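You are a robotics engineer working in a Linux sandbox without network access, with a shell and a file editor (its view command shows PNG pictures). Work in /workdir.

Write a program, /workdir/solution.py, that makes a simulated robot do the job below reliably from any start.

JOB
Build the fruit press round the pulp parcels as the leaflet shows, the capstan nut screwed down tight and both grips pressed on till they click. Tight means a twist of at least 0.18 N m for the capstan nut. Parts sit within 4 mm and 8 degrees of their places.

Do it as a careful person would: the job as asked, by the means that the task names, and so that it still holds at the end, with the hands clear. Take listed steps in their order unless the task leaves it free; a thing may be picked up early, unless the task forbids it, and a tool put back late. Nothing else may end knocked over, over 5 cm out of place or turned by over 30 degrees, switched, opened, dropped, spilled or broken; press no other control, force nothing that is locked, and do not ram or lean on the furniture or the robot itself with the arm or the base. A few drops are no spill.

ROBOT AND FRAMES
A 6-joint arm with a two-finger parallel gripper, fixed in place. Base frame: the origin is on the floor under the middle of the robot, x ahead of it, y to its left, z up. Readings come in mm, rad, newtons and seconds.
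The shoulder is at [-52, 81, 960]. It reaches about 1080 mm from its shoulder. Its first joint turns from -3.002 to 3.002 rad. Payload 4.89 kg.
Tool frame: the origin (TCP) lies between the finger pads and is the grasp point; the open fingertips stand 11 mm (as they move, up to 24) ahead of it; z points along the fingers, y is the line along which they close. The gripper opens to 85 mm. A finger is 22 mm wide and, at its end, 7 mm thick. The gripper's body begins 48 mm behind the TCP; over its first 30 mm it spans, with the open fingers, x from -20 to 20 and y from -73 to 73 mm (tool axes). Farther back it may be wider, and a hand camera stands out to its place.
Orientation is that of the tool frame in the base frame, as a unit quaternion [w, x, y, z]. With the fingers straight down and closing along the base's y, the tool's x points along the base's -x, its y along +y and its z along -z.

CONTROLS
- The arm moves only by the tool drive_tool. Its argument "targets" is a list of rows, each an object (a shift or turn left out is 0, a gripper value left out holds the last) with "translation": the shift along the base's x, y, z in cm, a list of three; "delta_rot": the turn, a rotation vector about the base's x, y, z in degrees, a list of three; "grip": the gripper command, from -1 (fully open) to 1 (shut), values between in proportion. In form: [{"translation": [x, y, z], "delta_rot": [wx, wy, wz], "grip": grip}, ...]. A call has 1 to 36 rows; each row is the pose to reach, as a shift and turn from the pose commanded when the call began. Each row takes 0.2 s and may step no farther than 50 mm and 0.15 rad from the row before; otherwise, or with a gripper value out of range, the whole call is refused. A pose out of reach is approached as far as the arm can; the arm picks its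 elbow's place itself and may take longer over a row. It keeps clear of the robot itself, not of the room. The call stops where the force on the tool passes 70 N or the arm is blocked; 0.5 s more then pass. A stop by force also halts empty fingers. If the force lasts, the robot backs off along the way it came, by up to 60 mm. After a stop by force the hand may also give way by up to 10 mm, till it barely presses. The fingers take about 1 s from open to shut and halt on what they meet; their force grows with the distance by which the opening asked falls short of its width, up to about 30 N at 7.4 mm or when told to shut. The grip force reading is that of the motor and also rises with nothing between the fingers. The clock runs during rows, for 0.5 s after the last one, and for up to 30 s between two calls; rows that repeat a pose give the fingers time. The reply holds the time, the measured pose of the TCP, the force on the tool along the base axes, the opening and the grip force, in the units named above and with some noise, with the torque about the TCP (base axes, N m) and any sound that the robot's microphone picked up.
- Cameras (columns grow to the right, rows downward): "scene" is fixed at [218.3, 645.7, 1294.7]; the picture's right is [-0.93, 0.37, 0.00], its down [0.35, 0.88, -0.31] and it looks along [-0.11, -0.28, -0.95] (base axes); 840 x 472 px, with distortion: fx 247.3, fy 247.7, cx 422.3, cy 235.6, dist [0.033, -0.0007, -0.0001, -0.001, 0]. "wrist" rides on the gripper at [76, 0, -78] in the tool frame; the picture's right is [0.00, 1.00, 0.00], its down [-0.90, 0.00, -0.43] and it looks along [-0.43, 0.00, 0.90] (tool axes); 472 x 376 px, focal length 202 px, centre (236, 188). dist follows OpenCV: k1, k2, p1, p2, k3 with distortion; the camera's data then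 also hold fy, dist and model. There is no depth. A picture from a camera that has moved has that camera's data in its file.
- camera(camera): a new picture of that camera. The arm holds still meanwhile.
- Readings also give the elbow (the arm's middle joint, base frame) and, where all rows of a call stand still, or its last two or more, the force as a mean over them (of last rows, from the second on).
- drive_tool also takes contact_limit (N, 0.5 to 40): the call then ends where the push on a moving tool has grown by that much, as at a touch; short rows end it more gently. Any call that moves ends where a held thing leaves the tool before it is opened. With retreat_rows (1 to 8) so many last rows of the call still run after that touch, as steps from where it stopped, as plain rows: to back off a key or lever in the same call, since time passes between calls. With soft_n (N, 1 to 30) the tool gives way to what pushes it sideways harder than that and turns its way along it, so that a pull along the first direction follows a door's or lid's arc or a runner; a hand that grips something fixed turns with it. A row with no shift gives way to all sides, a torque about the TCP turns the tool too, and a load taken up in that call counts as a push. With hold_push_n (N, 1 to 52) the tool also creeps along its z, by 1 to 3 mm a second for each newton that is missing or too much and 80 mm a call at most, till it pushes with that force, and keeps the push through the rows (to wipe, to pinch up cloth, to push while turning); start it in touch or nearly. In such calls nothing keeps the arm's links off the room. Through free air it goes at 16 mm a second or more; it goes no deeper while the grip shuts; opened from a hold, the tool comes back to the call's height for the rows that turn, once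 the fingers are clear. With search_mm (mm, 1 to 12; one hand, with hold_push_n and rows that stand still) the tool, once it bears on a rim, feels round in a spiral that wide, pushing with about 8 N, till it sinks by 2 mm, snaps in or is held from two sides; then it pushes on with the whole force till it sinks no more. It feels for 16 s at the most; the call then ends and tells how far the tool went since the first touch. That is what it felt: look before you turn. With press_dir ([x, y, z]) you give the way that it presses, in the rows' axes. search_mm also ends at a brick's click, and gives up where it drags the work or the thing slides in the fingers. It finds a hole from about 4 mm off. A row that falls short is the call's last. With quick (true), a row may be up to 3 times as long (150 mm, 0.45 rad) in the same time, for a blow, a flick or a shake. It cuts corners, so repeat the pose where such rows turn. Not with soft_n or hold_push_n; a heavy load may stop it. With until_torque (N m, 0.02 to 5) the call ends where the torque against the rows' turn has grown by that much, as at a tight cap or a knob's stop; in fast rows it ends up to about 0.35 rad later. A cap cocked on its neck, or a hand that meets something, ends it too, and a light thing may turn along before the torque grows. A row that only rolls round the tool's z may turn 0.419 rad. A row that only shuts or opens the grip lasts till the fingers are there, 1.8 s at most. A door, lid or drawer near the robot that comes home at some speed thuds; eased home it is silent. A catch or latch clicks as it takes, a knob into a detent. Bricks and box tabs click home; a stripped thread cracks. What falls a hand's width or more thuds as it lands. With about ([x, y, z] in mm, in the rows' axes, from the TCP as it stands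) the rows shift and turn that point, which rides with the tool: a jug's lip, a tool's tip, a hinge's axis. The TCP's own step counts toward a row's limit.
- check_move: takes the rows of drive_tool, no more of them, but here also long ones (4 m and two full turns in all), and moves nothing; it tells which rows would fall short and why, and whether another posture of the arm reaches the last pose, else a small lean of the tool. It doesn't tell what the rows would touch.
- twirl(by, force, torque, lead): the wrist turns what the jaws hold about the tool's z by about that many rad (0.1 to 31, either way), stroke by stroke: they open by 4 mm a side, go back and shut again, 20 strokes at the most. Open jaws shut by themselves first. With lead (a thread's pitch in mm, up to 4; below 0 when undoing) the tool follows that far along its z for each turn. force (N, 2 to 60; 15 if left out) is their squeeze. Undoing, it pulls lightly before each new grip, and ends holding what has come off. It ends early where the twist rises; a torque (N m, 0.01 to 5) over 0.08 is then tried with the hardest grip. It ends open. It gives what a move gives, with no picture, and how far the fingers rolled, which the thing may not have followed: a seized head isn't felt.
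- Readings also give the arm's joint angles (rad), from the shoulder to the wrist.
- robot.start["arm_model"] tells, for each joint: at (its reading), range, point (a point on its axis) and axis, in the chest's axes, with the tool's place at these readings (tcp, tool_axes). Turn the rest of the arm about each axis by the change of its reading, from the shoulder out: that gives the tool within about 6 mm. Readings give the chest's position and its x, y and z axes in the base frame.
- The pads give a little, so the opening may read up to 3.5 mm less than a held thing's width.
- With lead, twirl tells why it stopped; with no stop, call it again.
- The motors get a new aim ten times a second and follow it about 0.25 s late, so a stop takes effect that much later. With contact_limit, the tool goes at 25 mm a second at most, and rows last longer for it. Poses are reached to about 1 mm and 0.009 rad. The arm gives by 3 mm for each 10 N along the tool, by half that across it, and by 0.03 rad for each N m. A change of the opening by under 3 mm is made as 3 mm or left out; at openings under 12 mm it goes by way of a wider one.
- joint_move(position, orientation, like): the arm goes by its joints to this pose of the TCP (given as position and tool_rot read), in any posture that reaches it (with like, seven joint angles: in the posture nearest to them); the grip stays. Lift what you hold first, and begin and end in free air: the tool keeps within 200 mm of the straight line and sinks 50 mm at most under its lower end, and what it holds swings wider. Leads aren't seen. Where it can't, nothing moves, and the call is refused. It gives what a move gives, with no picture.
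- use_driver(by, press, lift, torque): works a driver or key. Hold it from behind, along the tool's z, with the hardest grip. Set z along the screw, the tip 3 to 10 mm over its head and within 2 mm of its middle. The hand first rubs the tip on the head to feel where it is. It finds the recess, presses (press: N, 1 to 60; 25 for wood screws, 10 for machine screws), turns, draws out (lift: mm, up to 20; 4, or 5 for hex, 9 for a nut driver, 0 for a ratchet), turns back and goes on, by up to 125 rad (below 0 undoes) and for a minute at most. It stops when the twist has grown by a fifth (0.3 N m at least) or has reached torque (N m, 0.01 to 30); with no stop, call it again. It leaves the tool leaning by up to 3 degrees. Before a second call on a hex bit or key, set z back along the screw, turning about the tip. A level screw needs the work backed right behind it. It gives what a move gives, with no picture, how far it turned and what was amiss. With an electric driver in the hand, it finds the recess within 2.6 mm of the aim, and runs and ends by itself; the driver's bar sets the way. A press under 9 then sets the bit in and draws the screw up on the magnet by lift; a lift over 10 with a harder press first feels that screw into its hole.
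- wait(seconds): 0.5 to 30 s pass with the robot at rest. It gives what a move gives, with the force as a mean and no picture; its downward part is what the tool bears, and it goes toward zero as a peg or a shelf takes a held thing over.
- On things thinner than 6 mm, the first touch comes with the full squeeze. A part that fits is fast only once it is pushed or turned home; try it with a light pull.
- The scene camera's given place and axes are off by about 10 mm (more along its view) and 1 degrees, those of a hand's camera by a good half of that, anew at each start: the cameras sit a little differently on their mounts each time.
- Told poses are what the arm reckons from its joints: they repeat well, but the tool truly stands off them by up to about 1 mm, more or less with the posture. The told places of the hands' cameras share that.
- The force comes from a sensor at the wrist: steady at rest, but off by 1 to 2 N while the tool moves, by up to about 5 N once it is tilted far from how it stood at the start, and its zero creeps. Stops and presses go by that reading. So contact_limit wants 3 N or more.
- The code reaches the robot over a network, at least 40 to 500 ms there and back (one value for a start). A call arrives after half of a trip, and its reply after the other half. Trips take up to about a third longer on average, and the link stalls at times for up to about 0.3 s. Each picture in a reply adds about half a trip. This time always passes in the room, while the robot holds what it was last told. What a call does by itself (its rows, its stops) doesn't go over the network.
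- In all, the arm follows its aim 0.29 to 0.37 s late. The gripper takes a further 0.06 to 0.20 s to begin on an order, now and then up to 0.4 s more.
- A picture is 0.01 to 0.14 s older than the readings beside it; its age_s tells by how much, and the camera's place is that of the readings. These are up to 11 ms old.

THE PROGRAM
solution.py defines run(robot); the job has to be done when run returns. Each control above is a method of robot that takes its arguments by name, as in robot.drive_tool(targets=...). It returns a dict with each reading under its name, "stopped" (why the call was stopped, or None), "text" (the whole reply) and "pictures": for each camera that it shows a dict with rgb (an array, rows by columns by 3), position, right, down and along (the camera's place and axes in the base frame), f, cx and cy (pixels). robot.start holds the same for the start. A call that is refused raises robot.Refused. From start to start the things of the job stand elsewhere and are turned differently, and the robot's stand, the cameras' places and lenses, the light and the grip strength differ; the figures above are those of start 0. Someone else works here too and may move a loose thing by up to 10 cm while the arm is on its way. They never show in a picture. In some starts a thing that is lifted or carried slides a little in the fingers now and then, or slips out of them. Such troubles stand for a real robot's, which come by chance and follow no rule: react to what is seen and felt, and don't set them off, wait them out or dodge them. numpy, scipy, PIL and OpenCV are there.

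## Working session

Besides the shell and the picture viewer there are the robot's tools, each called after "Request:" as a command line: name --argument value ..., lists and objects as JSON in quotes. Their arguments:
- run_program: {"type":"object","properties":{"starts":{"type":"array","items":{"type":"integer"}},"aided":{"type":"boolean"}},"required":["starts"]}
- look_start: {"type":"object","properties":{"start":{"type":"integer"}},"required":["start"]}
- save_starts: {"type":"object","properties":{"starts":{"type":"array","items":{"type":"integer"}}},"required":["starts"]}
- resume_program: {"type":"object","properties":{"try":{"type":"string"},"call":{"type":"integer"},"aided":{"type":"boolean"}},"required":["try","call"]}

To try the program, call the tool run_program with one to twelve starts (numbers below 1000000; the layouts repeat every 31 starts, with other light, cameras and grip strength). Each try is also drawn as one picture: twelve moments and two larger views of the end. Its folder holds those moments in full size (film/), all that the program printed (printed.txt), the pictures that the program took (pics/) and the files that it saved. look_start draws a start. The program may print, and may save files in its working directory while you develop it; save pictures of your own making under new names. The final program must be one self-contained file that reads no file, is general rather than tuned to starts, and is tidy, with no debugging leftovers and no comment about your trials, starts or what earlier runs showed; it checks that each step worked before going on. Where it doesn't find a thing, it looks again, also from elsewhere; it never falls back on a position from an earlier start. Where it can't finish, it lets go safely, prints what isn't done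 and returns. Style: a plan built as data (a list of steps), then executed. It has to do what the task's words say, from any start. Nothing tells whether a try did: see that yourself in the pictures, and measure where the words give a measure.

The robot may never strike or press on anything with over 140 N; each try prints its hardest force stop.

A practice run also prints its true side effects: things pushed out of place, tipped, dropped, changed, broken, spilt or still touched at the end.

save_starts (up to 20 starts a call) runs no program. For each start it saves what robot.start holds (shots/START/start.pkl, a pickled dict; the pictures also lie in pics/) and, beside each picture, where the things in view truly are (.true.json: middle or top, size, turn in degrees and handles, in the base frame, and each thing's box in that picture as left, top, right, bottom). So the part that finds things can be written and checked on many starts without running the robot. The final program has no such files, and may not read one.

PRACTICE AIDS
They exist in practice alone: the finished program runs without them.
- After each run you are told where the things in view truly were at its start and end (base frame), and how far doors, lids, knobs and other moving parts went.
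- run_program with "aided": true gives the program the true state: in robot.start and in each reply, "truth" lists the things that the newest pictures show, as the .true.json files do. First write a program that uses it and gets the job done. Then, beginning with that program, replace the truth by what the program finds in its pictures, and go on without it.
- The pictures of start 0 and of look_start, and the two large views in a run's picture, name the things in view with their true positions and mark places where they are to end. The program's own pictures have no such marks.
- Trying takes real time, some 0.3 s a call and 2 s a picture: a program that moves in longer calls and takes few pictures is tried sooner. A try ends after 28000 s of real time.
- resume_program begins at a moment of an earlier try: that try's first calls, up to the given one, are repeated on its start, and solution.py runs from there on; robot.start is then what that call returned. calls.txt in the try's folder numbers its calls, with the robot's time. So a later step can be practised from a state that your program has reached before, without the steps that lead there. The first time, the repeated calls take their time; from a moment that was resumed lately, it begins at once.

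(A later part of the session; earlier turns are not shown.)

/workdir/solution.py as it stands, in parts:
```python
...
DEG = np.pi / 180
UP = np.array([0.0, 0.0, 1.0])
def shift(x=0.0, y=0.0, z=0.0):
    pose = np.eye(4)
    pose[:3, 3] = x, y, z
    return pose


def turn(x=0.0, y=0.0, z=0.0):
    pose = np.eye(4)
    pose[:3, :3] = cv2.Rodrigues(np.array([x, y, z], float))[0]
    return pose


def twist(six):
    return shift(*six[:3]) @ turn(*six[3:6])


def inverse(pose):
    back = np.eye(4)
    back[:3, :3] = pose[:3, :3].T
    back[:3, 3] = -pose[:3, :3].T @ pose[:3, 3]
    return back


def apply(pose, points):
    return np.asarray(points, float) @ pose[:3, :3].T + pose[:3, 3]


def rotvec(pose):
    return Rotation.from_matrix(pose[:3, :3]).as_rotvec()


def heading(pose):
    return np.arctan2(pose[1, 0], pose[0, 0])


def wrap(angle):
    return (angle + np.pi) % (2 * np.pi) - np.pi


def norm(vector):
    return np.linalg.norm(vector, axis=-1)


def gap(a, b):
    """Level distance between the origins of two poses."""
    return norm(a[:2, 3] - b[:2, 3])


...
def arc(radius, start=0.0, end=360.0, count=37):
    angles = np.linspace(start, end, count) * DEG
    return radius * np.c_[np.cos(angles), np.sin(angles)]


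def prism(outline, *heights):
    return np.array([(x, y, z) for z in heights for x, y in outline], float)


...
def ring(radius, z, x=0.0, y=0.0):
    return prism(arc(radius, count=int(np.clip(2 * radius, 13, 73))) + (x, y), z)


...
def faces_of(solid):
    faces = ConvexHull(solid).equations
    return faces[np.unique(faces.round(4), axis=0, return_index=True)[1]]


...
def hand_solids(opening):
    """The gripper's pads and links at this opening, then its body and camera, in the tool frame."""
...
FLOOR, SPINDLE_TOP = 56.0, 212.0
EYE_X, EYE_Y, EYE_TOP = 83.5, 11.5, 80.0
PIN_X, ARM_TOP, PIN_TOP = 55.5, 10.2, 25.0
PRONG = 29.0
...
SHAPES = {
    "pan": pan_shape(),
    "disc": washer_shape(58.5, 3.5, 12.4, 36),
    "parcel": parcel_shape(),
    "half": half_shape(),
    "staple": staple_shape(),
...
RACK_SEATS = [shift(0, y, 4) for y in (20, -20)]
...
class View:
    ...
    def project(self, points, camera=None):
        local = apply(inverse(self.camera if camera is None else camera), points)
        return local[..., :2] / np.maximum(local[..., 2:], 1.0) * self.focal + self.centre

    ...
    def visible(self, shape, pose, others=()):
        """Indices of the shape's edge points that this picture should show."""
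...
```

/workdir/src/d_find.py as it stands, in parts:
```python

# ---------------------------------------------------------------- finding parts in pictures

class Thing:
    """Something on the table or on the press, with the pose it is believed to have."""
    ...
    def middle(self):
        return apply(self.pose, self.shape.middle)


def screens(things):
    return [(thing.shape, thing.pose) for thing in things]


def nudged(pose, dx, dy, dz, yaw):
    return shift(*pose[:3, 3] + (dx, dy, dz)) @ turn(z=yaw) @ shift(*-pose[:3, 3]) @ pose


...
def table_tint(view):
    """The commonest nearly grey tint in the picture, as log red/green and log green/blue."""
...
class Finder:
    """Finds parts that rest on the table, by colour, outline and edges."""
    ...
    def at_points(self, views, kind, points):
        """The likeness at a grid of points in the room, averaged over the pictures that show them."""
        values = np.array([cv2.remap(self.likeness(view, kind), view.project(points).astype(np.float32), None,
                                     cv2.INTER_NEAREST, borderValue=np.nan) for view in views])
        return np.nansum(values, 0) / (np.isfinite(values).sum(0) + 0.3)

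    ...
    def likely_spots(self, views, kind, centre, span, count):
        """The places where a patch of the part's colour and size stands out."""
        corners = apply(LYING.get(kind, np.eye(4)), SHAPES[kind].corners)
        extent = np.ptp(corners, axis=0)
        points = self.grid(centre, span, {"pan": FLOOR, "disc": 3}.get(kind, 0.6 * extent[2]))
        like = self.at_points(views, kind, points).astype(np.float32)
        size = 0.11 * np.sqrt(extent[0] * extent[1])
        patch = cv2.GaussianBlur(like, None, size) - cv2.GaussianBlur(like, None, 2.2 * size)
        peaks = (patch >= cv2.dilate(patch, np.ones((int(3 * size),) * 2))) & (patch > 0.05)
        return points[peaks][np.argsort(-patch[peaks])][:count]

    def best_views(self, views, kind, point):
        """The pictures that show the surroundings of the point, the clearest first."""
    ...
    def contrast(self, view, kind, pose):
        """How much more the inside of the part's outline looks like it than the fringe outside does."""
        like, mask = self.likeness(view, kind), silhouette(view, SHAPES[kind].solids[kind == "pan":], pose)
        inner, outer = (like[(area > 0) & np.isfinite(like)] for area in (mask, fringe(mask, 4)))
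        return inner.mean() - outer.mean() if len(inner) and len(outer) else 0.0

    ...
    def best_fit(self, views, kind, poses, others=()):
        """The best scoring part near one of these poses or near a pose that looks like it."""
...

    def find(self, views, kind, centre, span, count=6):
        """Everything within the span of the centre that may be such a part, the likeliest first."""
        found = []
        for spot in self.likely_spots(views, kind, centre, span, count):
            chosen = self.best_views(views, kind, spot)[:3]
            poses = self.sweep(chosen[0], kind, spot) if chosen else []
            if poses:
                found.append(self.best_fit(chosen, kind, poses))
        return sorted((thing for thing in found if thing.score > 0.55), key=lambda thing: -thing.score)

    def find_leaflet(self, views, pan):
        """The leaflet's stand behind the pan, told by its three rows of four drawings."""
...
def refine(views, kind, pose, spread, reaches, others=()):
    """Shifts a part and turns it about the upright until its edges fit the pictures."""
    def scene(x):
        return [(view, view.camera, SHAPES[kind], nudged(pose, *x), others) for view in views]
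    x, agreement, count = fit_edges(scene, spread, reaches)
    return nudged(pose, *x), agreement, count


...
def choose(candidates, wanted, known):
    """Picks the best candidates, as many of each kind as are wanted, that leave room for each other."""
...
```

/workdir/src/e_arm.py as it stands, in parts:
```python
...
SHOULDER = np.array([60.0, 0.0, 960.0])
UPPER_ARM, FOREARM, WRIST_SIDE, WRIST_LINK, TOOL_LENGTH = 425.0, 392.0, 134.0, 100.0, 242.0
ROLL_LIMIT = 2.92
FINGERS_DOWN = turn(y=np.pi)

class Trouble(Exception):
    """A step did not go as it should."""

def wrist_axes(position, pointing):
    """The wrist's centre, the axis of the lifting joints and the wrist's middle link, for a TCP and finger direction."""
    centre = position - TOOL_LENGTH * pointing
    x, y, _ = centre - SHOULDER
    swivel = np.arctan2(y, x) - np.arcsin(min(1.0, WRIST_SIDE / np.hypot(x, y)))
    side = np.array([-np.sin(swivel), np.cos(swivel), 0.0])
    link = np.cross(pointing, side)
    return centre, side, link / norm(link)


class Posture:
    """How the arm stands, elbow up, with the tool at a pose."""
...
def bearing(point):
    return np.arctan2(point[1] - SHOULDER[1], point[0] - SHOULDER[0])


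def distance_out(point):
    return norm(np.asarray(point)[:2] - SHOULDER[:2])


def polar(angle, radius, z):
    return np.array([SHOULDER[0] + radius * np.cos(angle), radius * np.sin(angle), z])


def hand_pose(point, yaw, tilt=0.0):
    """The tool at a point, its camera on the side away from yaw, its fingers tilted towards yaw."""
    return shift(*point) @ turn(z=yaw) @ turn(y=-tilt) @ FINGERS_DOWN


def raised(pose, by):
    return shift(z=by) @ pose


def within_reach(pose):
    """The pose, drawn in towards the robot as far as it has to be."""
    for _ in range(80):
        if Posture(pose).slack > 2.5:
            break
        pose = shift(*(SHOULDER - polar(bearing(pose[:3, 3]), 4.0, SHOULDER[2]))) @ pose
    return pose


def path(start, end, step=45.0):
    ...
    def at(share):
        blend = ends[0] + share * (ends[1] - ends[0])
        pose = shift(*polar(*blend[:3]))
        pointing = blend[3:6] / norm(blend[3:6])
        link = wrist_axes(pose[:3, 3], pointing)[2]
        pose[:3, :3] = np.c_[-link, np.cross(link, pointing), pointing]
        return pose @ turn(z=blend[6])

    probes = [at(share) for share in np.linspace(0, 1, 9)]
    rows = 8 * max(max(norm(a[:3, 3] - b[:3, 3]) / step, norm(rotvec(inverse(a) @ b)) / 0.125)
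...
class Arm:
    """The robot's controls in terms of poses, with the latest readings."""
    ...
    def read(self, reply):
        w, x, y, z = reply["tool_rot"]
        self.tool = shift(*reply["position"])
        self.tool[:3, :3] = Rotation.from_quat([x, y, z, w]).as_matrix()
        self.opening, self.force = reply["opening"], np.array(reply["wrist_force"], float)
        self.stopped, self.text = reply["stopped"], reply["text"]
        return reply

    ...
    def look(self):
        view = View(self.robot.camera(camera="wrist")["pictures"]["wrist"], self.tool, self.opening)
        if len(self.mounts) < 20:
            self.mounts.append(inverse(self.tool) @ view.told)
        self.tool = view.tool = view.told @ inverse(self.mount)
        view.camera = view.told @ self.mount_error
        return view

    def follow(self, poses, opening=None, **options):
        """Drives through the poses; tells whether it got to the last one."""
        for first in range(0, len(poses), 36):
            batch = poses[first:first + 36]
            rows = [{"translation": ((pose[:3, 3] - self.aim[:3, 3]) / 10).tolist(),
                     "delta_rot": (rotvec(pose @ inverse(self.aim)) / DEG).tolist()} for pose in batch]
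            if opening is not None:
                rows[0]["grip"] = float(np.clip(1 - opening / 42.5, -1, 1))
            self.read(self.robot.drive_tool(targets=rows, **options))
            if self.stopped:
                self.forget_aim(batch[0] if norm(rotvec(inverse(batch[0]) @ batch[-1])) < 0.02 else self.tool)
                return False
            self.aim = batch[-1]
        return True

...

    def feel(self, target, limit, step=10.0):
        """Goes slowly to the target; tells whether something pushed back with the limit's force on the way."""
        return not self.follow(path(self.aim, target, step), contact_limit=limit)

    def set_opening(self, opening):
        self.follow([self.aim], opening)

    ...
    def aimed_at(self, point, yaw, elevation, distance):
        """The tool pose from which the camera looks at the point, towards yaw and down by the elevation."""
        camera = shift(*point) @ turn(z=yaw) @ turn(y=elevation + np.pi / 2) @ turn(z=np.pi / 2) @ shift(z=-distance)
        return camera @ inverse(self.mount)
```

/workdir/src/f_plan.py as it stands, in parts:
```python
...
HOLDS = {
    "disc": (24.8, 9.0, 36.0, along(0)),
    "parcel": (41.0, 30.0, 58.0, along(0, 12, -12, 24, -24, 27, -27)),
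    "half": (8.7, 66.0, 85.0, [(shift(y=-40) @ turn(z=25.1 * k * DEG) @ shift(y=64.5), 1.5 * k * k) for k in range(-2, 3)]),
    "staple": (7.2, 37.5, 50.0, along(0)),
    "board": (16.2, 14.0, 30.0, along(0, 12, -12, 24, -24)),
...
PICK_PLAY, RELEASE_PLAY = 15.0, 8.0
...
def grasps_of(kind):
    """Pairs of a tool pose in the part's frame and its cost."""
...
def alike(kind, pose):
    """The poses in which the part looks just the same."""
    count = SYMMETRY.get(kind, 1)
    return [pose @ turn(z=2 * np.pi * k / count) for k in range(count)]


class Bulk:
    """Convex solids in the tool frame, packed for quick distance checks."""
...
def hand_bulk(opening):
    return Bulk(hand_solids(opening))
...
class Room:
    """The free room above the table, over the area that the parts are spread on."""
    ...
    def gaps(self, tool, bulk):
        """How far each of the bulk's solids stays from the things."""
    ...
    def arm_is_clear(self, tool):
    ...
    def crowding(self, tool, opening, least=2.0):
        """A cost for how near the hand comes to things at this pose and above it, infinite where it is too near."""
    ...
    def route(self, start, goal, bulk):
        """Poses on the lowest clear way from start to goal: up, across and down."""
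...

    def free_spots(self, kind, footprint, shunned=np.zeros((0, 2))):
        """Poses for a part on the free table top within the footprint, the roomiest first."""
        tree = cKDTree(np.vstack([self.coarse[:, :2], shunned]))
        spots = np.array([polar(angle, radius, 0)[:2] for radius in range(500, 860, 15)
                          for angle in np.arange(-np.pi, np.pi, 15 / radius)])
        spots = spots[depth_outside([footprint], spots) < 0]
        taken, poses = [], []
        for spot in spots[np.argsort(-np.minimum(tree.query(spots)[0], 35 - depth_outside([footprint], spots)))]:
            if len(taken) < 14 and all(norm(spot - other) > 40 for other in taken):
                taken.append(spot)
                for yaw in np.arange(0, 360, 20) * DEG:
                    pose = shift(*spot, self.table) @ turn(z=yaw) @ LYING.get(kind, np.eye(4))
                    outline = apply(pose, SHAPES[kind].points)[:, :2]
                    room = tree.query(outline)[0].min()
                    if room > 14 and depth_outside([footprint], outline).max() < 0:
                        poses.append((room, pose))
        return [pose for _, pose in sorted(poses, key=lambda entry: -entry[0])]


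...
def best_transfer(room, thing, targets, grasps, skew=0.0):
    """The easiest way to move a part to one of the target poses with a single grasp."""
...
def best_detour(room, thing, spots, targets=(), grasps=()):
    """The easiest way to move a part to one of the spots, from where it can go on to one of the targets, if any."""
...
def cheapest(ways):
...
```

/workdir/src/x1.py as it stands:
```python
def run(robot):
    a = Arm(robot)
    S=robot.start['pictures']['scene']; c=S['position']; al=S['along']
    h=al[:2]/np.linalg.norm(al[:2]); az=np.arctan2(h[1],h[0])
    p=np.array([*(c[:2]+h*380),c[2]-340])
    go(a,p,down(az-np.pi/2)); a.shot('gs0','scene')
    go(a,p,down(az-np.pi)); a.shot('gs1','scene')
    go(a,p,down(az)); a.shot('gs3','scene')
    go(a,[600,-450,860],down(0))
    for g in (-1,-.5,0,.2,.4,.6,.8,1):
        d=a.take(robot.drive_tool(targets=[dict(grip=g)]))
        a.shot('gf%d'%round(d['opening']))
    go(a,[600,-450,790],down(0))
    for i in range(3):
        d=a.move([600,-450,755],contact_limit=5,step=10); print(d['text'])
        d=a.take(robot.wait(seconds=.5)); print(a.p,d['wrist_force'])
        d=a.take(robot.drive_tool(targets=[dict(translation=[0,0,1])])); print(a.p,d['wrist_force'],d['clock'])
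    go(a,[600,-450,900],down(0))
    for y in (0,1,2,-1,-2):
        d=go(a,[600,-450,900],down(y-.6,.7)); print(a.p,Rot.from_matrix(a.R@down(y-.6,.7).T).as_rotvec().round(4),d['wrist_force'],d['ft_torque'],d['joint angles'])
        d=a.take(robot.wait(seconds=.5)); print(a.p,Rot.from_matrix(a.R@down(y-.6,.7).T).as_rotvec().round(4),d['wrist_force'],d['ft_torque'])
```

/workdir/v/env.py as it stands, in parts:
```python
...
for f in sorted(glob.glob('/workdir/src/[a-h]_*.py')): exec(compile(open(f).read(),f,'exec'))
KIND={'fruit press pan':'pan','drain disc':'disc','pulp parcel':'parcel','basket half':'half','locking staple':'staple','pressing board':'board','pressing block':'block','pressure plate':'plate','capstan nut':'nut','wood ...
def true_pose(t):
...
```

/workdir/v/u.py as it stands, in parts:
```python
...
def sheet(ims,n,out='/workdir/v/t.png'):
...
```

View /workdir/v/t.png

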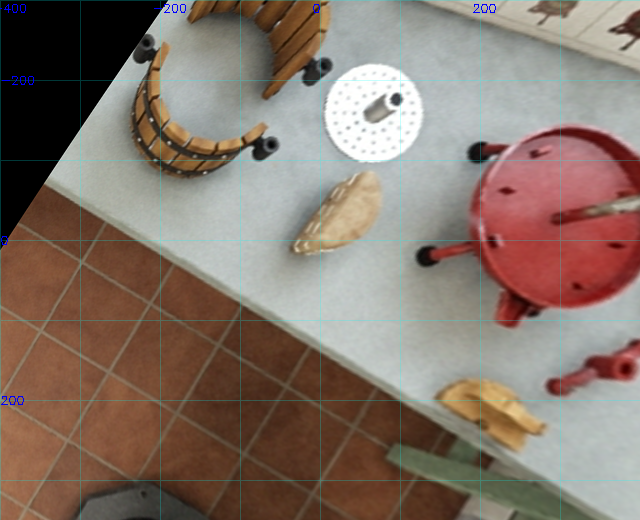

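```bash
cd /workdir && python3 - <<'E'
p='/workdir/src/d_find.py';s=open(p).read()
s=s.replace("def find(self, views, kind, centre, span, count=6):","def find(self, views, kind, centre, span, count=9):")
s=s.replace('''        peaks = (patch >= cv2.dilate(patch, np.ones((int(3 * size),) * 2))) & (patch > 0.05)
''','''        peaks = (patch >= cv2.dilate(patch, np.ones((int(3 * size),) * 2))) & (patch > 0.05)
        peaks &= norm(points[..., :2] - SHOULDER[:2]) < FARTHEST
''')
open(p,'w').write(s)
p='/workdir/src/e_arm.py';s=open(p).read()
s=s.replace("ROLL_LIMIT = 2.92\n","ROLL_LIMIT, FARTHEST = 2.92, 1150.0\n")
s=s.replace('''        return pose @ turn(z=blend[6])

''','''        return within_reach(pose @ turn(z=blend[6]))

''')
s=s.replace('''        if Posture(pose).slack > 2.5:
            break
        pose = shift(*(SHOULDER - polar(bearing(pose[:3, 3]), 4.0, SHOULDER[2]))) @ pose
''','''        lack = 2.7 - Posture(pose).slack
        if lack < 0.1:
            break
        pose = shift(*(SHOULDER - polar(bearing(pose[:3, 3]), lack, SHOULDER[2]))) @ pose
''').replace("for _ in range(80):","for _ in range(12):")
i=s.index('    def feel(self');j=s.index('    def set_opening')
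s=s[:i]+'''    def feel(self, target, limit, slow_start=0.0, slow_end=6.0):
        """Goes straight to the target, slowest at both ends; tells whether something pushed back on the way."""
        start, length = self.aim, norm(target[:3, 3] - self.aim[:3, 3])
        change, done, poses = rotvec(target @ inverse(start)), 0.0, []
        while done < length or not poses:
            done += 1.5 if done < slow_start or done > length - slow_end - 5 else 5.0
            share = min(1.0, done / max(length, 1e-6))
            poses.append(turn(*share * change) @ start)
            poses[-1][:3, 3] = start[:3, 3] + share * (target[:3, 3] - start[:3, 3])
        return not self.follow(poses, contact_limit=limit)

'''+s[j:]
open(p,'w').write(s)
E
cat > src/g_scene.py <<'E'


# ---------------------------------------------------------------- what the robot knows of the table

LOOSE_KINDS = ["disc", "rack", "plate", "nut"] + 2 * ["parcel", "half", "board", "block", "grip"]
TABLE_GUESS = 740.0
PADS = shift(z=14.0)


class Scene:
    """The press, the loose parts and the obstacles, kept up to date from the wrist camera."""

    def __init__(self, arm):
        self.arm, self.finder = arm, None
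        self.press, self.loose, self.obstacles = [], [], []
        self.held, self.hold = None, None
        self.area = self.footprint = None

    @property
    def axis(self):
        """The pan's pose, which is the frame of the whole press."""
        return self.press[0].pose

    def things(self, without=None):
        return [thing for thing in self.press + self.loose + self.obstacles if thing not in (without, self.held)]

    def room(self, without=None):
        return Room(self.finder.table, self.area, self.things(without))

    def bulk(self, opening):
        if self.held is None:
            return hand_bulk(round(opening))
        return Bulk(hand_solids(opening) + [apply(self.hold, self.held.shape.corners)])

    def go(self, goal, opening=None):
        """Travels clear of everything to the goal."""
        way = self.room().route(self.arm.aim, goal, self.bulk(max(self.arm.opening, opening or 0)))
        if opening is not None and opening > self.arm.opening + 3:
            self.arm.move(way.pop(0))
        self.arm.move(*way, opening=opening, step=45.0 if self.held is None else 32.0)

    def overlook(self, point, aside=0.0, near=250.0):
        """Takes a picture of the point from above."""
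        room, bulk = self.room(), self.bulk(85.0)
        for distance, elevation, yaw in itertools.product((near, near + 70, near + 150), (68, 55, 45), (0, 30, -30, 70, -70)):
            pose = self.arm.aimed_at(point, bearing(point) + aside + yaw * DEG, elevation * DEG, distance)
            if Posture(pose).possible and room.gaps(pose, bulk).min() > 15 and room.arm_is_clear(pose):
                self.go(pose, None if self.held else 85.0)
                return self.arm.look()
        return self.overlook(point + (SHOULDER - point) * (0.06, 0.06, 0), aside, near)

    # The press

    def spot_pan(self):
        """Looks round until the pan shows; gives its rough pose."""
        ahead = bearing(self.arm.tool[:3, 3])
        for aside in np.array([0, -35, 35, -70, 70]) * DEG:
            self.arm.move(hand_pose(polar(ahead + aside, 520, 1150), ahead + aside, 10 * DEG), opening=85.0)
            view = self.arm.look()
            self.finder = Finder(TABLE_GUESS, table_tint(view))
            for spot in self.finder.likely_spots([view], "pan", polar(ahead + aside, 700, 0), 600, 2):
                if abs(wrap(bearing(spot) - ahead - aside)) < 40 * DEG:
                    self.arm.move(within_reach(self.arm.aimed_at(spot, bearing(spot), 72 * DEG, 370)))
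                    view = self.arm.look()
                    self.finder = Finder(TABLE_GUESS, table_tint(view))
                    for pan in self.finder.find([view], "pan", spot, 150, 1):
                        return pan.pose
        raise Trouble("the pan was not found")

    def measure_pan(self, rough):
        """Looks at the pan from all round, which also tells how the camera sits; gives the pictures."""
        centre, views = rough[:3, 3] + 86 * UP, []
        for yaw, elevation, distance in ((0, 45, 290), (-80, 62, 260), (-160, 75, 260), (0, 88, 260), (140, 72, 260), (70, 58, 260)):
            self.arm.move(within_reach(self.arm.aimed_at(centre, bearing(centre) + yaw * DEG, elevation * DEG, distance)))
            views.append(self.arm.look())

        def calibrate(kind, pose, error, reaches):
            def scene(x):
                return [(view, view.told @ error @ twist(x[:6]), SHAPES[kind], nudged(pose, *x[6:]), ()) for view in views]
            x, agreement, _ = fit_edges(scene, (6, 6, 6, 0.01, 0.01, 0.01, 10, 10, 4, 0.05), reaches)
            return nudged(pose, *x[6:]), error @ twist(x[:6]), agreement

        pose, error, _ = calibrate("bowl", rough, np.eye(4), (18, 15, 12, 10, 8, 6, 4, 3, 2))
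        self.finder = Finder(pose[2, 3], np.median([table_tint(view) for view in views], 0))
        spout = apply(pose, [prism(arc(radius, -90, 267, 120), 57) for radius in (106, 112, 118)])
        redness = self.finder.at_points(views, "pan", spout).mean(0)
        pose = pose @ turn(z=3 * DEG * sum(np.roll(redness, k) for k in range(-2, 3)).argmax())
        pose, self.arm.mount_error, agreement = calibrate("pan", pose, error, (6, 4, 3, 2, 1.5, 1.5))
        if agreement < 0.5:
            raise Trouble("the pan could not be measured")
        self.finder.table, self.press = pose[2, 3], [Thing("pan", pose)]
        return views

    def refit_press(self, view, extra=None):
        """Corrects the press's pose from a picture, and that of one part on it; tells how well they fit."""
        old, fixed = self.axis, [thing for thing in self.press if thing is not extra]
        load = [(self.held.shape, view.tool @ self.hold)] if self.held else []

        def scene(x):
            change = nudged(old, *x[:4]) @ inverse(old)
            placed = [(thing.shape, change @ (nudged(thing.pose, *x[4:]) if thing is extra else thing.pose))
                      for thing in fixed + [extra] * (extra is not None)]
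            return [(view, view.camera, *entry, [other for other in placed if other is not entry] + load) for entry in placed]

        spread = (1.5, 1.5, 0.4, 0.015) + (2.0, 2.0, 0.5, 0.04) * (extra is not None)
        x, agreement, _ = fit_edges(scene, spread, (4, 2.5, 1.5))
        if agreement > 0.3:
            for thing, entry in zip(fixed + [extra], scene(x)):
                thing.pose = entry[3]
        return agreement

    # The loose parts

    def survey_views(self, rings):
        ahead, views = bearing(self.axis[:3, 3]), []
        for radius, tilt, angles in rings:
            for angle in ahead + np.array(angles) * DEG:
                pose = within_reach(hand_pose(polar(angle, radius, self.finder.table + 295), angle, tilt * DEG))
                self.go(pose, 85.0)
                views.append(self.arm.look())
        return views

    def take_stock(self, pan_views):
        """Finds the leaflet and all loose parts."""
        self.area = faces_of(arc(1200))
        views = self.survey_views(((640, -8, (38, 19, 0, -19, -38)), (860, -2, (-38, -19, 0, 19, 38))))
        leaflet = self.finder.find_leaflet(views + pan_views, self.axis)
        self.obstacles = [leaflet] if leaflet else []
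        found = self.pick_out(views, LOOSE_KINDS)
        if len(found) < len(LOOSE_KINDS):
            views += self.survey_views(((750, 0, (48, 28, 9, -9, -28, -45)), (540, -14, (-35, 0, 35))))
            found = self.pick_out(views, LOOSE_KINDS)
        self.loose = [thing for thing in found if thing.kind != "rack"]
        for rack in [thing for thing in found if thing.kind == "rack"]:
            self.obstacles.append(Thing("holder", rack.pose))
            self.loose += [Thing("staple", rack.pose @ seat) for seat in RACK_SEATS]
        outlines = [apply(thing.pose, thing.shape.corners) for thing in found] + [apply(self.axis, ring(85, 0))]
        self.footprint = faces_of(np.vstack(outlines)[:, :2])
        self.area = faces_of(np.array([thing.middle for thing in found + self.press] + [SHOULDER])[:, :2])

    def pick_out(self, views, wanted, centre=None, span=720, without=None):
        centre = self.axis[:3, 3] if centre is None else centre
        candidates = [thing for kind in sorted(set(wanted)) for thing in self.finder.find(views, kind, centre, span)]
        return choose(candidates, wanted, self.things(without))

    def recheck(self, view, thing):
        """Fits a loose part to a new picture; tells whether it is still about there."""
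        others = screens(other for other in self.things(thing) if gap(other.pose, thing.pose) < 260)
        if thing.kind == "staple":
            pose, agreement, _ = refine([view], thing.kind, thing.pose, (3, 3, 0.5, 0.06), (6, 4, 3, 2, 1.5), others)
            seen = Thing(thing.kind, pose, agreement + 0.3)
        else:
            seen = self.finder.best_fit([view], thing.kind, [thing.pose], others)
        if seen.score > 0.72:
            thing.pose = seen.pose
        return seen.score > 0.72

    def watch_neighbours(self, view, thing):
        """Follows up the parts round this one that are plainly no longer where they were."""
        for other in self.loose:
            if other is not thing and other.kind != "staple" and gap(other.pose, thing.pose) < 230:
                if self.finder.best_views([view], other.kind, other.middle) and self.finder.contrast(view, other.kind, other.pose) < 0.2:
                    for seen in self.pick_out([view], [other.kind], other.middle, 130, other):
                        other.pose = seen.pose if seen.score > 0.85 else other.pose

    def seek(self, kind, lost=None):
        """Looks for a part round the place where it was lost, then all over the table."""
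        if lost in self.loose:
            self.loose.remove(lost)
        for attempt in range(4) if lost else range(2, 4):
            if attempt < 2:
                point = np.array([*lost.middle[:2], self.finder.table])
                found = self.pick_out([self.overlook(point, 50 * DEG * attempt, 300)], [kind], point, 200)
            else:
                rings = ((640, -8, (38, 13, -13, -38)), (860, -2, (-38, -13, 13, 38))), ((750, 0, (48, 24, 0, -24, -45)),)
                found = self.pick_out(self.survey_views(rings[attempt - 2]), [kind])
            if found and found[0].score > 0.75:
                self.loose.append(found[0])
                return
        raise Trouble(f"a {kind} was not found")

    # The part in the hand

    def refit_held(self, view):
        """Measures how the part sits in the fingers; tells whether it is there."""
        shape, round_grip = self.held.shape, self.held.kind == "grip"
        spread = (3, 0.6, 3, 0.08 if round_grip else 0.02, 0.1, 0.08 if round_grip else 0.02)

        def fit(hold, reaches):
            def moved(x):
                return PADS @ twist(x) @ inverse(PADS) @ hold
            x, agreement, _ = fit_edges(lambda x: [(view, view.camera, shape, view.tool @ moved(x), ())], spread, reaches)
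            return agreement, moved(x)

        agreement, hold = fit(self.hold, (7, 5, 3, 2, 1.5))
        if agreement < 0.55:
            sagged = [inverse(view.tool) @ shift(z=-drop) @ view.tool @ PADS @ turn(y=pitch * DEG) @ inverse(PADS) @ self.hold
                      for drop in (0, 7) for pitch in (0, 9, -9, 20, -20, 33, -33)]
            agreement, hold = max([(agreement, hold)] + [fit(start, (14, 10, 7, 5, 3, 2, 1.5)) for start in sagged],
                                  key=lambda entry: entry[0])
        if agreement > 0.33:
            self.hold = hold
        return agreement > 0.33
E
cat > src/h_job.py <<'E'


# ---------------------------------------------------------------- the job

def both_sides(pose):
    return [pose, turn(z=np.pi) @ pose]


# A part's places in the frame of the part that carries it, and the stations on its way down as (outward, upward) offsets.
Seat = namedtuple("Seat", "carrier places stations")
SEATS = {
    "disc": Seat("pan", [shift(z=FLOOR)], [(0, 163), (0, 0)]),
    "parcel": Seat("pan", both_sides(shift(0, 35.3, FLOOR + 3.5)), [(5, 66), (2, 7), (0, 0)]),
    "half": Seat("pan", both_sides(shift(0, 40, FLOOR)), [(3, 93), (1.5, 14), (1.0, 0)]),
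    "staple": Seat("pan", both_sides(shift(EYE_X, 0, FLOOR + EYE_TOP - PRONG) @ turn(z=np.pi / 2)), [(0, 36), (0, 0)]),
    "board": Seat("pan", both_sides(shift(0, 29.5, 117.5)), [(9, 32), (0, 29), (0, 0)]),
    "block": Seat("pan", both_sides(shift(24, 0, 146.7) @ turn(z=np.pi / 2)), [(1, 30), (0, 0)]),
    "plate": Seat("pan", [shift(z=170.6)], [(0, 49), (0, 0)]),
    "nut": Seat("pan", [shift(z=188.5)], [(0, 31), (0, 0)]),
    "grip": Seat("nut", both_sides(shift(PIN_X, 0, ARM_TOP)), [(0, 22), (0, 0)]),
}
TOUCH = 6.0
NUDGES = [(0, 0), (0, 0)] + [tuple(point) for radius in (1.3, 2.6) for point in arc(radius, 0, 300, 6)]


class Job:
    """The steps of building the press."""

    def __init__(self, robot):
        self.arm = Arm(robot)
        self.scene = Scene(self.arm)

    def look_round(self):
        self.scene.take_stock(self.scene.measure_pan(self.scene.spot_pan()))

    def free_places(self, kind):
        carrier = next(thing for thing in self.scene.press if thing.kind == SEATS[kind].carrier)
        places = [carrier.pose @ place for place in SEATS[kind].places]
        return [place for place in places
                if not any(thing.kind == kind and gap(thing.pose, place) < 15 for thing in self.scene.press)]

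    def choose_move(self, kind):
        """The next move towards fitting a part of this kind, and whether it ends on the press."""
        scene = self.scene
        if not any(thing.kind == kind for thing in scene.loose):
            scene.seek(kind)
        rooms = [(thing, scene.room(thing)) for thing in scene.loose if thing.kind == kind]
        targets = [pose for place in self.free_places(kind) for pose in alike(kind, place)]
        grasps = [entry for entry in grasps_of(kind) if kind != "nut" or entry[0][2, 2] < -0.999]
        move = cheapest(best_transfer(room, thing, targets, grasps) for thing, room in rooms)
        if move.thing:
            return move, True
        move = cheapest(best_detour(room, thing, room.free_spots(kind, scene.footprint), targets, grasps) for thing, room in rooms)
        wanted = rooms[0][0]
        in_front = polar(bearing(wanted.middle), distance_out(wanted.middle) - 70, 0)[:2]
        shunned = np.vstack([in_front + arc(radius) for radius in (30, 60, 90, 120, 150)])
        for other in sorted(scene.loose, key=lambda other: norm(other.middle[:2] - in_front))[:4]:
            if not move.thing and other is not wanted and other.kind != "staple":
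                room = scene.room(other)
                move = best_detour(room, other, room.free_spots(other.kind, scene.footprint, shunned))
        if not move.thing:
            raise Trouble(f"there is no way to take hold of the {kind}")
        return move, False

    def take(self, move):
        """Picks a part up; tells whether it is in the hand."""
        arm, scene, thing = self.arm, self.scene, move.thing
        planned, approach = thing.pose, inverse(thing.pose) @ move.source @ move.grasp
        tool = planned @ approach
        top = max(apply(planned, thing.shape.corners)[:, 2])
        hover = top + 22 - apply(tool, hand_solids(move.opening)[0])[:, 2].min()
        wide = scene.room(thing).gaps(raised(tool, hover), hand_bulk(85)).min() > 10
        scene.go(within_reach(raised(tool, hover)), 85.0 if wide else move.opening)
        view = arm.look()
        if not scene.recheck(view, thing):
            scene.seek(thing.kind, thing)
            return False
        scene.watch_neighbours(view, thing)
        tool = thing.pose @ approach
        if gap(thing.pose, planned) > 7 or abs(wrap(heading(thing.pose) - heading(planned))) > 0.15 \
                or scene.room(thing).crowding(tool, move.opening, 1.2) == np.inf:
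            return False
        arm.move(within_reach(raised(tool, hover - 8)), opening=move.opening)
        if arm.feel(tool, TOUCH, slow_end=0):
            arm.move(within_reach(raised(arm.aim, hover)))
            return False
        arm.set_opening(0.0)
        if not -4.5 < arm.opening - HOLDS[thing.kind][0] < 5.5:
            arm.set_opening(move.opening)
            arm.move(within_reach(raised(arm.aim, hover)))
            return False
        scene.held, scene.hold = thing, inverse(move.grasp)
        arm.move(within_reach(raised(arm.aim, 25)), step=6.0)
        return self.still_held()

    def still_held(self):
        """Looks at the part in the hand and keeps the picture; if the part is gone, it is sought."""
        scene = self.scene
        self.view = self.arm.look()
        if self.arm.opening > HOLDS[scene.held.kind][0] - 5 and scene.refit_held(self.view):
            return True
        lost, scene.held = scene.held, None
        lost.pose = self.arm.tool @ scene.hold
        scene.seek(lost.kind, lost)
        return False

    def let_go(self):
        """Opens the fingers a little and rises clear of the part."""
        arm, scene = self.arm, self.scene
        thing, scene.held = scene.held, None
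        thing.pose = arm.tool @ scene.hold
        arm.set_opening(HOLDS[thing.kind][0] + RELEASE_PLAY)
        top = max(apply(thing.pose, thing.shape.corners)[:, 2])
        arm.move(within_reach(raised(arm.aim, top + 25 - apply(arm.aim, hand_solids(arm.opening)[0])[:, 2].min())), step=10.0)
        return thing

    def put_down(self, spot):
        arm, scene = self.arm, self.scene
        scene.go(raised(spot, 25) @ inverse(scene.hold))
        if self.still_held():
            arm.move(raised(spot, 14) @ inverse(scene.hold))
            arm.feel(raised(spot, -3) @ inverse(scene.hold), TOUCH, slow_end=10)
            self.let_go().pose = spot

    def lower_into(self, place):
        """Brings the part in the hand down into its place on the press; gives the height that it stopped at."""
        arm, scene = self.arm, self.scene
        stations, local = SEATS[scene.held.kind].stations, inverse(scene.axis) @ place

        def tool_at(outward, upward, nudge=(0, 0)):
            spot = scene.axis @ local
            out = (spot - scene.axis)[:2, 3] / max(1.0, gap(spot, scene.axis))
            return shift(*outward * out + nudge, upward) @ spot @ inverse(scene.hold)

        scene.go(tool_at(stations[0][0], stations[0][1] + 8))
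        for nudge in NUDGES:
            if not self.still_held():
                return None
            scene.refit_press(self.view)
            arm.move(tool_at(*stations[0], nudge))
            blocked = any(arm.feel(tool_at(*station, nudge), TOUCH, slow_end=0) for station in stations[1:-1])
            if not blocked:
                arm.feel(tool_at(stations[-1][0], -3, nudge), TOUCH, slow_start=12 if len(stations) == 2 else 6, slow_end=8)
            height = (arm.tool @ scene.hold - scene.axis @ local)[2, 3]
            if height < ARRIVED.get(scene.held.kind, 2.0):
                return height
            arm.move(raised(arm.aim, stations[0][1] + 3 - height), step=10.0)
        raise Trouble(f"the {scene.held.kind} does not go into its place")

    def fit(self, kind):
        """Fetches a part and puts it in its place on the press."""
        scene = self.scene
        for _ in range(14):
            move, final = self.choose_move(kind)
            if not self.take(move):
                continue
            if not final:
                self.put_down(move.target)
            elif self.lower_into(move.target) is not None:
                thing = self.let_go()
                scene.loose.remove(thing)
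                scene.press.append(thing)
                thing.pose = shift(*thing.pose[:2, 3], move.target[2, 3]) @ turn(z=heading(thing.pose))
                scene.refit_press(scene.overlook(thing.middle, near=230), thing)
                return
        raise Trouble(f"the {kind} could not be fitted")


ARRIVED = {"nut": 26.0, "grip": 11.0}

PLAN = [
    ("find the pan and the parts", Job.look_round),
    ("drain disc over the spindle", Job.fit, "disc"),
    ("first pulp parcel", Job.fit, "parcel"),
    ("second pulp parcel", Job.fit, "parcel"),
    ("first basket half", Job.fit, "half"),
    ("second basket half", Job.fit, "half"),
    ("first locking staple", Job.fit, "staple"),
    ("second locking staple", Job.fit, "staple"),
    ("first pressing board", Job.fit, "board"),
    ("second pressing board", Job.fit, "board"),
    ("first pressing block", Job.fit, "block"),
    ("second pressing block", Job.fit, "block"),
    ("pressure plate", Job.fit, "plate"),
]


def run(robot):
    job = Job(robot)
    for number, (_, action, *arguments) in enumerate(PLAN):
        try:
            action(job, *arguments)
        except (Trouble, robot.Refused) as trouble:
            print("Stopped:", trouble)
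            print("Not done:", "; ".join(step[0] for step in PLAN[number:]))
            return
    print("The press is built.")
E
cat > src/z_debug.py <<'E'


# ---- practice only
import os, pickle, sys, time
np.set_printoptions(suppress=True, linewidth=200, precision=1)
_D = dict(n=0, calls=0, robot=None, log=None, clock=0, truth=None, step=0, job=None)
def _log(*a):
    if _D['log'] is None: _D['log'] = open('log.txt', 'w')
    print('[%d %.0fs]' % (_D['calls'], _D['clock']), *a, file=_D['log'], flush=True)
class _R:
    def __init__(s, r): s.r = r; s.start = r.start; s.Refused = r.Refused
    def __getattr__(s, name):
        def call(**k):
            o = getattr(s.r, name)(**k); _D['calls'] += 1; _D['clock'] = o.get('clock', _D['clock'])
            if o.get('truth'): _D['truth'] = o['truth']
            known = ('clock', 'position', 'tool_rot', 'wrist_force', 'ft_torque', 'opening', 'grasp_force', 'joint', 'elbow', 'chest', 'truth', 'taken')
            extra = [l for l in o['text'].split('\n') if not l.startswith(known)]
            if name != 'camera' and (extra or o['stopped'] or name != 'drive_tool' or len(k) > 1 or len(k['targets']) == 1):
                _log(' ', name, {a: b for a, b in k.items() if a != 'targets'}, 'z', o.get('position', [0] * 3)[2], 'F', o.get('wrist_force'), 'T', o.get('ft_torque'), 'op', o.get('opening'), o.get('grasp_force'), '|'.join(extra)[:260].replace("the commanded pose now lies on the row's line as far as the tool got", ''))
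            return o
        return call
def _draw(entries, tag):
    ims = []
    for v in list({id(e[0]): e[0] for e in entries}.values())[:1]:
        im = cv2.resize(v.rgb[..., ::-1], None, fx=2, fy=2, interpolation=cv2.INTER_CUBIC)
        for w, cam, S, T, others in entries:
            if w is v:
                for q in v.project(apply(T, S.points[v.visible(S, T, others)])) * 2 + .5: im[int(round(q[1])), int(round(q[0]))] = (0, 255, 0)
        ims.append(im)
    os.makedirs('dbg', exist_ok=True); cv2.imwrite('dbg/%03d_%s.jpg' % (_D['calls'], tag), ims[0], [1, 92])
_fit = fit_edges
def fit_edges(scene, spread, reaches):
    x, a, n = _fit(scene, spread, reaches); _D['last'] = (scene, x, a, n); return x, a, n
def _six(T): return '%s %s' % (T[:3, 3].round(1), (rotvec(T) / DEG).round(1))
def _wrap(cls, name, after):
    f = getattr(cls, name)
    def g(*a, **k):
        pre = after(None, None, *a, **k); r = f(*a, **k); after(r, [pre], *a, **k); return r
    setattr(cls, name, g)
def _held(r, pre, s, view):
    if pre is None: return s.hold
    _log('held', s.held.kind, r, _six(inverse(PADS) @ s.hold @ inverse(pre[0]) @ PADS), 'ag %.2f n %d' % _D['last'][2:], 'op', s.arm.opening, 'Fz', s.arm.force[2]); _draw([(view, view.camera, s.held.shape, view.tool @ s.hold, ())], 'held')
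def _press(r, pre, s, view, extra=None):
    if pre is None: return s.axis
    sc, x, a, n = _D['last']; _log('press', (x * np.tile([1, 1, 1, 57.3], len(x) // 4)).round(1), 'ag %.2f n %d' % (a, n), extra and (extra.kind, _six(inverse(s.axis) @ extra.pose))); _draw(sc(x), 'press')
def _re(r, pre, s, view, thing):
    if pre is None: return thing.pose
    _log('recheck', thing.kind, r, _six(inverse(pre[0]) @ thing.pose), 'at', thing.middle.round()); _draw([(view, view.camera, thing.shape, thing.pose, ())], 'recheck')
def _mv(r, pre, s, kind):
    if pre is None: return time.process_time()
    m = r[0]; T = m.source @ m.grasp
    _log('move', m.thing.kind, r[1], 'cost %.1f tilt %.0f cam %s op %.0f at' % (m.cost, np.arccos(-T[2, 2]) / DEG, 'low' if T[2, 0] < 1e-6 else 'high', m.opening), m.thing.middle.round(), 'r %.0f cpu %.1f' % (distance_out(m.thing.middle), time.process_time() - pre[0]))
def _stock(r, pre, s, *a):
    if pre is None: return time.process_time()
    _log('pan', _six(s.axis), 'mount', _six(s.arm.mount_error), 'stock', *['%s %.2f' % (t.kind, t.score) for t in s.loose + s.obstacles], 'cpu %.0f' % (time.process_time() - pre[0]))
def _say(name):
    def f(r, pre, s, *a, **k):
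        if pre is not None: _log(name, *[x for x in a if isinstance(x, (str, float, int))], '->', r if isinstance(r, (bool, float, int, type(None), np.bool_)) else '')
    return f
_wrap(Scene, 'refit_held', _held); _wrap(Scene, 'refit_press', _press); _wrap(Scene, 'recheck', _re); _wrap(Job, 'choose_move', _mv); _wrap(Scene, 'take_stock', _stock)
for _c, _n in ((Scene, 'seek'), (Job, 'take'), (Job, 'lower_into'), (Job, 'put_down')): _wrap(_c, _n, _say(_n))
def _state(job):
    s = job.scene; f = lambda L: [(t.kind, t.pose) for t in L]
    return dict(press=f(s.press), loose=f(s.loose), obstacles=f(s.obstacles), area=s.area, footprint=s.footprint, table=s.finder.table, tint=s.finder.tint, mounts=job.arm.mounts, err=job.arm.mount_error, aim=job.arm.aim)
def _restore(job, d):
    s = job.scene; s.area, s.footprint, s.finder = d['area'], d['footprint'], Finder(d['table'], d['tint'])
    for k in ('press', 'loose', 'obstacles'): setattr(s, k, [Thing(*t) for t in d[k]])
    job.arm.mounts, job.arm.mount_error, job.arm.aim, job.arm.doubt = d['mounts'], d['err'], d['aim'], .2
_run = run
def run(robot):
    global PLAN
    R = _R(robot); t0 = time.time(); first = 0
    def stepper(i, name, action):
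        def f(job, *a):
            if RESUME and i == RESUME['step']: _restore(job, RESUME)
            _log('=====', i, name, 'real %.0f cpu %.0f' % (time.time() - t0, time.process_time())); action(job, *a)
            R.wait(seconds=0.5); os.makedirs('state', exist_ok=True); pickle.dump(dict(_state(job), step=i + 1, call=_D['calls']), open('state/%02d.pkl' % (i + 1), 'wb'))
        return f
    PLAN = [(n, stepper(i, n, f), *a) for i, (n, f, *a) in enumerate(PLAN)][RESUME['step'] if RESUME else 0:STOP]
    if RESUME:
        _D['calls'] = RESUME['call']; R.start = dict(robot.start, pictures=robot.camera(camera='wrist')['pictures']); _D['calls'] += 1
    _run(R); _log('end real %.0f cpu %.0f' % (time.time() - t0, time.process_time()))
E
cat > build.sh <<'E'
#!/bin/bash
# ./build.sh final | ./build.sh [STOP] [state.pkl] | EXTRA=src/x.py ./build.sh
cd /workdir; cat src/[a-h]_*.py > solution.py
if [ "$1" != final ]; then
  cat $EXTRA /dev/null src/z_debug.py >> solution.py
  echo "STOP = ${1:-None}" >> solution.py
  if [ -n "$2" ]; then python3 -c "
import pickle,sys;b=open('$2','rb').read();print('RESUME = pickle.loads(%r)'%b);print('resume at call',pickle.loads(b)['call'],file=sys.stderr)" >> solution.py; else echo "RESUME = None" >> solution.py; fi
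fi
python3 -m py_compile solution.py
E
sed -i 's/\[a-h\]_/[a-h]_/' v/env.py; ./build.sh 4
```

```text
(no output)
```

Request:
run_program --starts '[1]' --aided true

```text
start 1: the program ran to its end; ended at 218 s after 129 calls; force stops 0; side effects: none; picture: runs/015_start1/film.png
truly, at the start (base frame, mm): fruit press pan middle [763.0, 103.0, 846.0], turned -96.0 degrees; drain disc middle [618.0, 305.0, 758.0], turned -95.0 degrees; pulp parcel middle [752.0, 285.0, 769.0], turned -102.0 degrees; basket half middle [557.0, 485.0, 782.0], turned -100.0 degrees; locking staple middle [555.0, -313.0, 769.0], turned -94.0 degrees; pressing board middle [551.0, -74.0, 757.0], turned -100.0 degrees; pressing block middle [654.0, -319.0, 752.0], turned 9.0 degrees; pulp parcel middle [861.0, 372.0, 769.0], turned -63.0 degrees; basket half middle [744.0, 602.0, 782.0], turned -57.0 degrees; locking staple middle [553.0, -352.0, 769.0], turned -94.0 degrees; pressing board middle [675.0, -143.0, 757.0], turned 100.0 degrees; pressing block middle [775.0, -92.0, 752.0], turned 157.0 degrees; pressure plate middle [876.0, -249.0, 749.0], turned 13.0 degrees; capstan nut middle [811.0, -396.0, 754.0], turned -154.0 degrees; wooden grip middle [615.0, -468.0, 752.0], turned 85.0 degrees; wooden grip middle [542.0, 145.0, 752.0], turned 114.0 degrees
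truly, at the end (base frame, mm): fruit press pan middle [763.0, 103.0, 846.0], turned -96.0 degrees; drain disc middle [618.0, 305.0, 758.0], turned -95.0 degrees; pulp parcel middle [752.0, 285.0, 769.0], turned -102.0 degrees; basket half middle [557.0, 485.0, 782.0], turned -100.0 degrees; locking staple middle [555.0, -313.0, 769.0], turned -94.0 degrees; pressing board middle [551.0, -74.0, 757.0], turned -100.0 degrees; pressing block middle [654.0, -319.0, 752.0], turned 9.0 degrees; pulp parcel middle [861.0, 372.0, 769.0], turned -63.0 degrees; basket half middle [744.0, 602.0, 782.0], turned -57.0 degrees; locking staple middle [553.0, -352.0, 769.0], turned -94.0 degrees; pressing board middle [675.0, -143.0, 757.0], turned 100.0 degrees; pressing block middle [775.0, -92.0, 752.0], turned 157.0 degrees; pressure plate middle [876.0, -249.0, 749.0], turned 13.0 degrees; capstan nut middle [811.0, -396.0, 754.0], turned -154.0 degrees; wooden grip middle [615.0, -468.0, 752.0], turned 85.0 degrees; wooden grip middle [542.0, 145.0, 752.0], turned 114.0 degrees
Stopped: the disc could not be fitted
Not done: drain disc over the spindle; first pulp parcel; second pulp parcel
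```

```bash
cd /workdir/runs/015_start1; head -20 log.txt | cut -c1-330; ls dbg | head -5; cat > /workdir/v/show.py <<'E'
import sys,glob,cv2,u
d=sorted(glob.glob('/workdir/runs/*'+sys.argv[1]+'*'))[-1]
fs=[f for a in sys.argv[2:] for f in sorted(glob.glob(d+'/dbg/'+a+'*'))]
n=len(fs);sc=1 if n==1 else .8 if n<=2 else .55 if n<=6 else .4
print([f.split('/')[-1] for f in fs])
u.sheet([cv2.resize(cv2.imread(f),None,fx=sc,fy=sc,interpolation=cv2.INTER_AREA) for f in fs],min(n,2 if n<=2 else 3 if n<=6 else 4))
E
cd /workdir/v; python3 show.py 015 $(ls ../runs/015_start1/dbg | head -2)
```

```text
[0 0s] ===== 0 find the pan and the parts real 0 cpu 0
[54 86s] pan [777.5 100.9 739.9] [ -0.   -0.  -95.7] mount [  0.9  -7.4 -10.7] [0.2 0.2 0. ] stock plate 1.25 block 1.24 board 1.14 board 1.13 block 1.13 grip 1.13 half 1.08 nut 1.05 parcel 1.04 parcel 1.03 grip 1.00 staple 1.00 staple 1.00 leaflet 0.40 holder 1.00 cpu 21
[55 97s]   wait {'seconds': 0.5} z 1035.2 F [-0.3, -0.2, -0.5] T [0.03, -0.02, 0.01] op 85.2 0.0 mean force: [-0.27, -0.27, -0.43]
[55 97s] ===== 1 drain disc over the spindle real 90 cpu 23
[71 119s] seek disc -> None
[71 119s] move disc True cost 3.7 tilt 46 cam low op 40 at [617. 305. 760.] r 635 cpu 1.9
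[73 124s] recheck disc False [0. 0. 0.] [0. 0. 0.] at [617. 305. 760.]
[75 127s] seek disc -> None
[75 127s] take -> False
[75 127s] move disc True cost 3.7 tilt 46 cam low op 40 at [617. 305. 759.] r 636 cpu 0.9
[77 131s] recheck disc False [0. 0. 0.] [0. 0. 0.] at [617. 305. 759.]
[79 134s] seek disc -> None
[79 134s] take -> False
[79 134s] move disc True cost 3.7 tilt 46 cam low op 40 at [617. 306. 758.] r 636 cpu 1.0
[81 138s] recheck disc False [0. 0. 0.] [0. 0. 0.] at [617. 306. 758.]
[83 141s] seek disc -> None
[83 141s] take -> False
[83 141s] move disc True cost 3.7 tilt 46 cam low op 40 at [618. 306. 758.] r 636 cpu 1.0
[85 145s] recheck disc False [0. 0. 0.] [0. 0. 0.] at [618. 306. 758.]
[87 148s] seek disc -> None
073_recheck.jpg
077_recheck.jpg
081_recheck.jpg
085_recheck.jpg
089_recheck.jpg
['073_recheck.jpg', '077_recheck.jpg']
```

View /workdir/v/t.png

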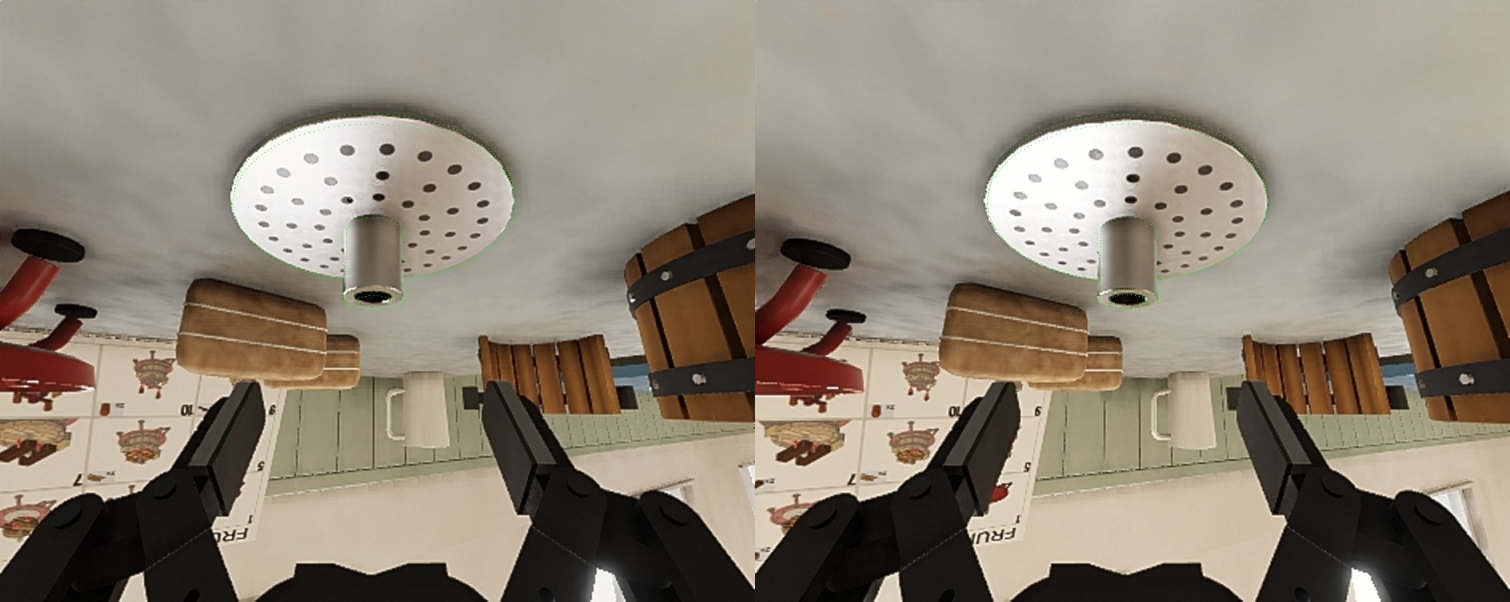

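```bash
cd /workdir; ls runs/015_start1/pics | head -8; cat runs/015_start1/pics/*2_wrist.json | head -c 700; echo; head -5 runs/015_start1/calls.txt | cut -c1-200; du -sh runs/015_start1; df -h . | tail -1
```

```text
000_scene.json
000_scene.png
000_wrist.json
000_wrist.png
002_wrist.json
002_wrist.png
004_wrist.json
004_wrist.png
{"position": [486.9, -47.8, 1215.7], "right": [0.1137, 0.9935, 0.0007], "down": [0.806, -0.0927, 0.5846], "along": [0.5808, -0.0659, -0.8113], "f": 201.5, "cx": 236.0, "cy": 188.0, "age_s": 0.053}{"position": [847.4, 130.2, 1071.8], "right": [0.4664, -0.8846, 0.0003], "down": [-0.8555, -0.4509, 0.2547], "along": [-0.2252, -0.1191, -0.967], "f": 201.5, "cx": 236.0, "cy": 188.0, "age_s": 0.028}{"position": [459.1, 413.1, 1125.0], "right": [-0.719, 0.6951, 0.0012], "down": [0.6634, 0.6856, 0.2999], "along": [0.2076, 0.2163, -0.954], "f": 201.5, "cx": 236.0, "cy": 188.0, "age_s": 0.038}{"position": [557.0, -287.9, 1125.0], "right": [0.4959, 0.8685, 0.0001], "down": [0.8277, -0.4726, 0.3027], "al
1 1.2 s drive_tool
2 1.2 s camera
3 3.4 s drive_tool
4 3.4 s camera
5 5.2 s drive_tool
23M	runs/015_start1
/dev/vda        252G  1.8G   80G   3% /
```

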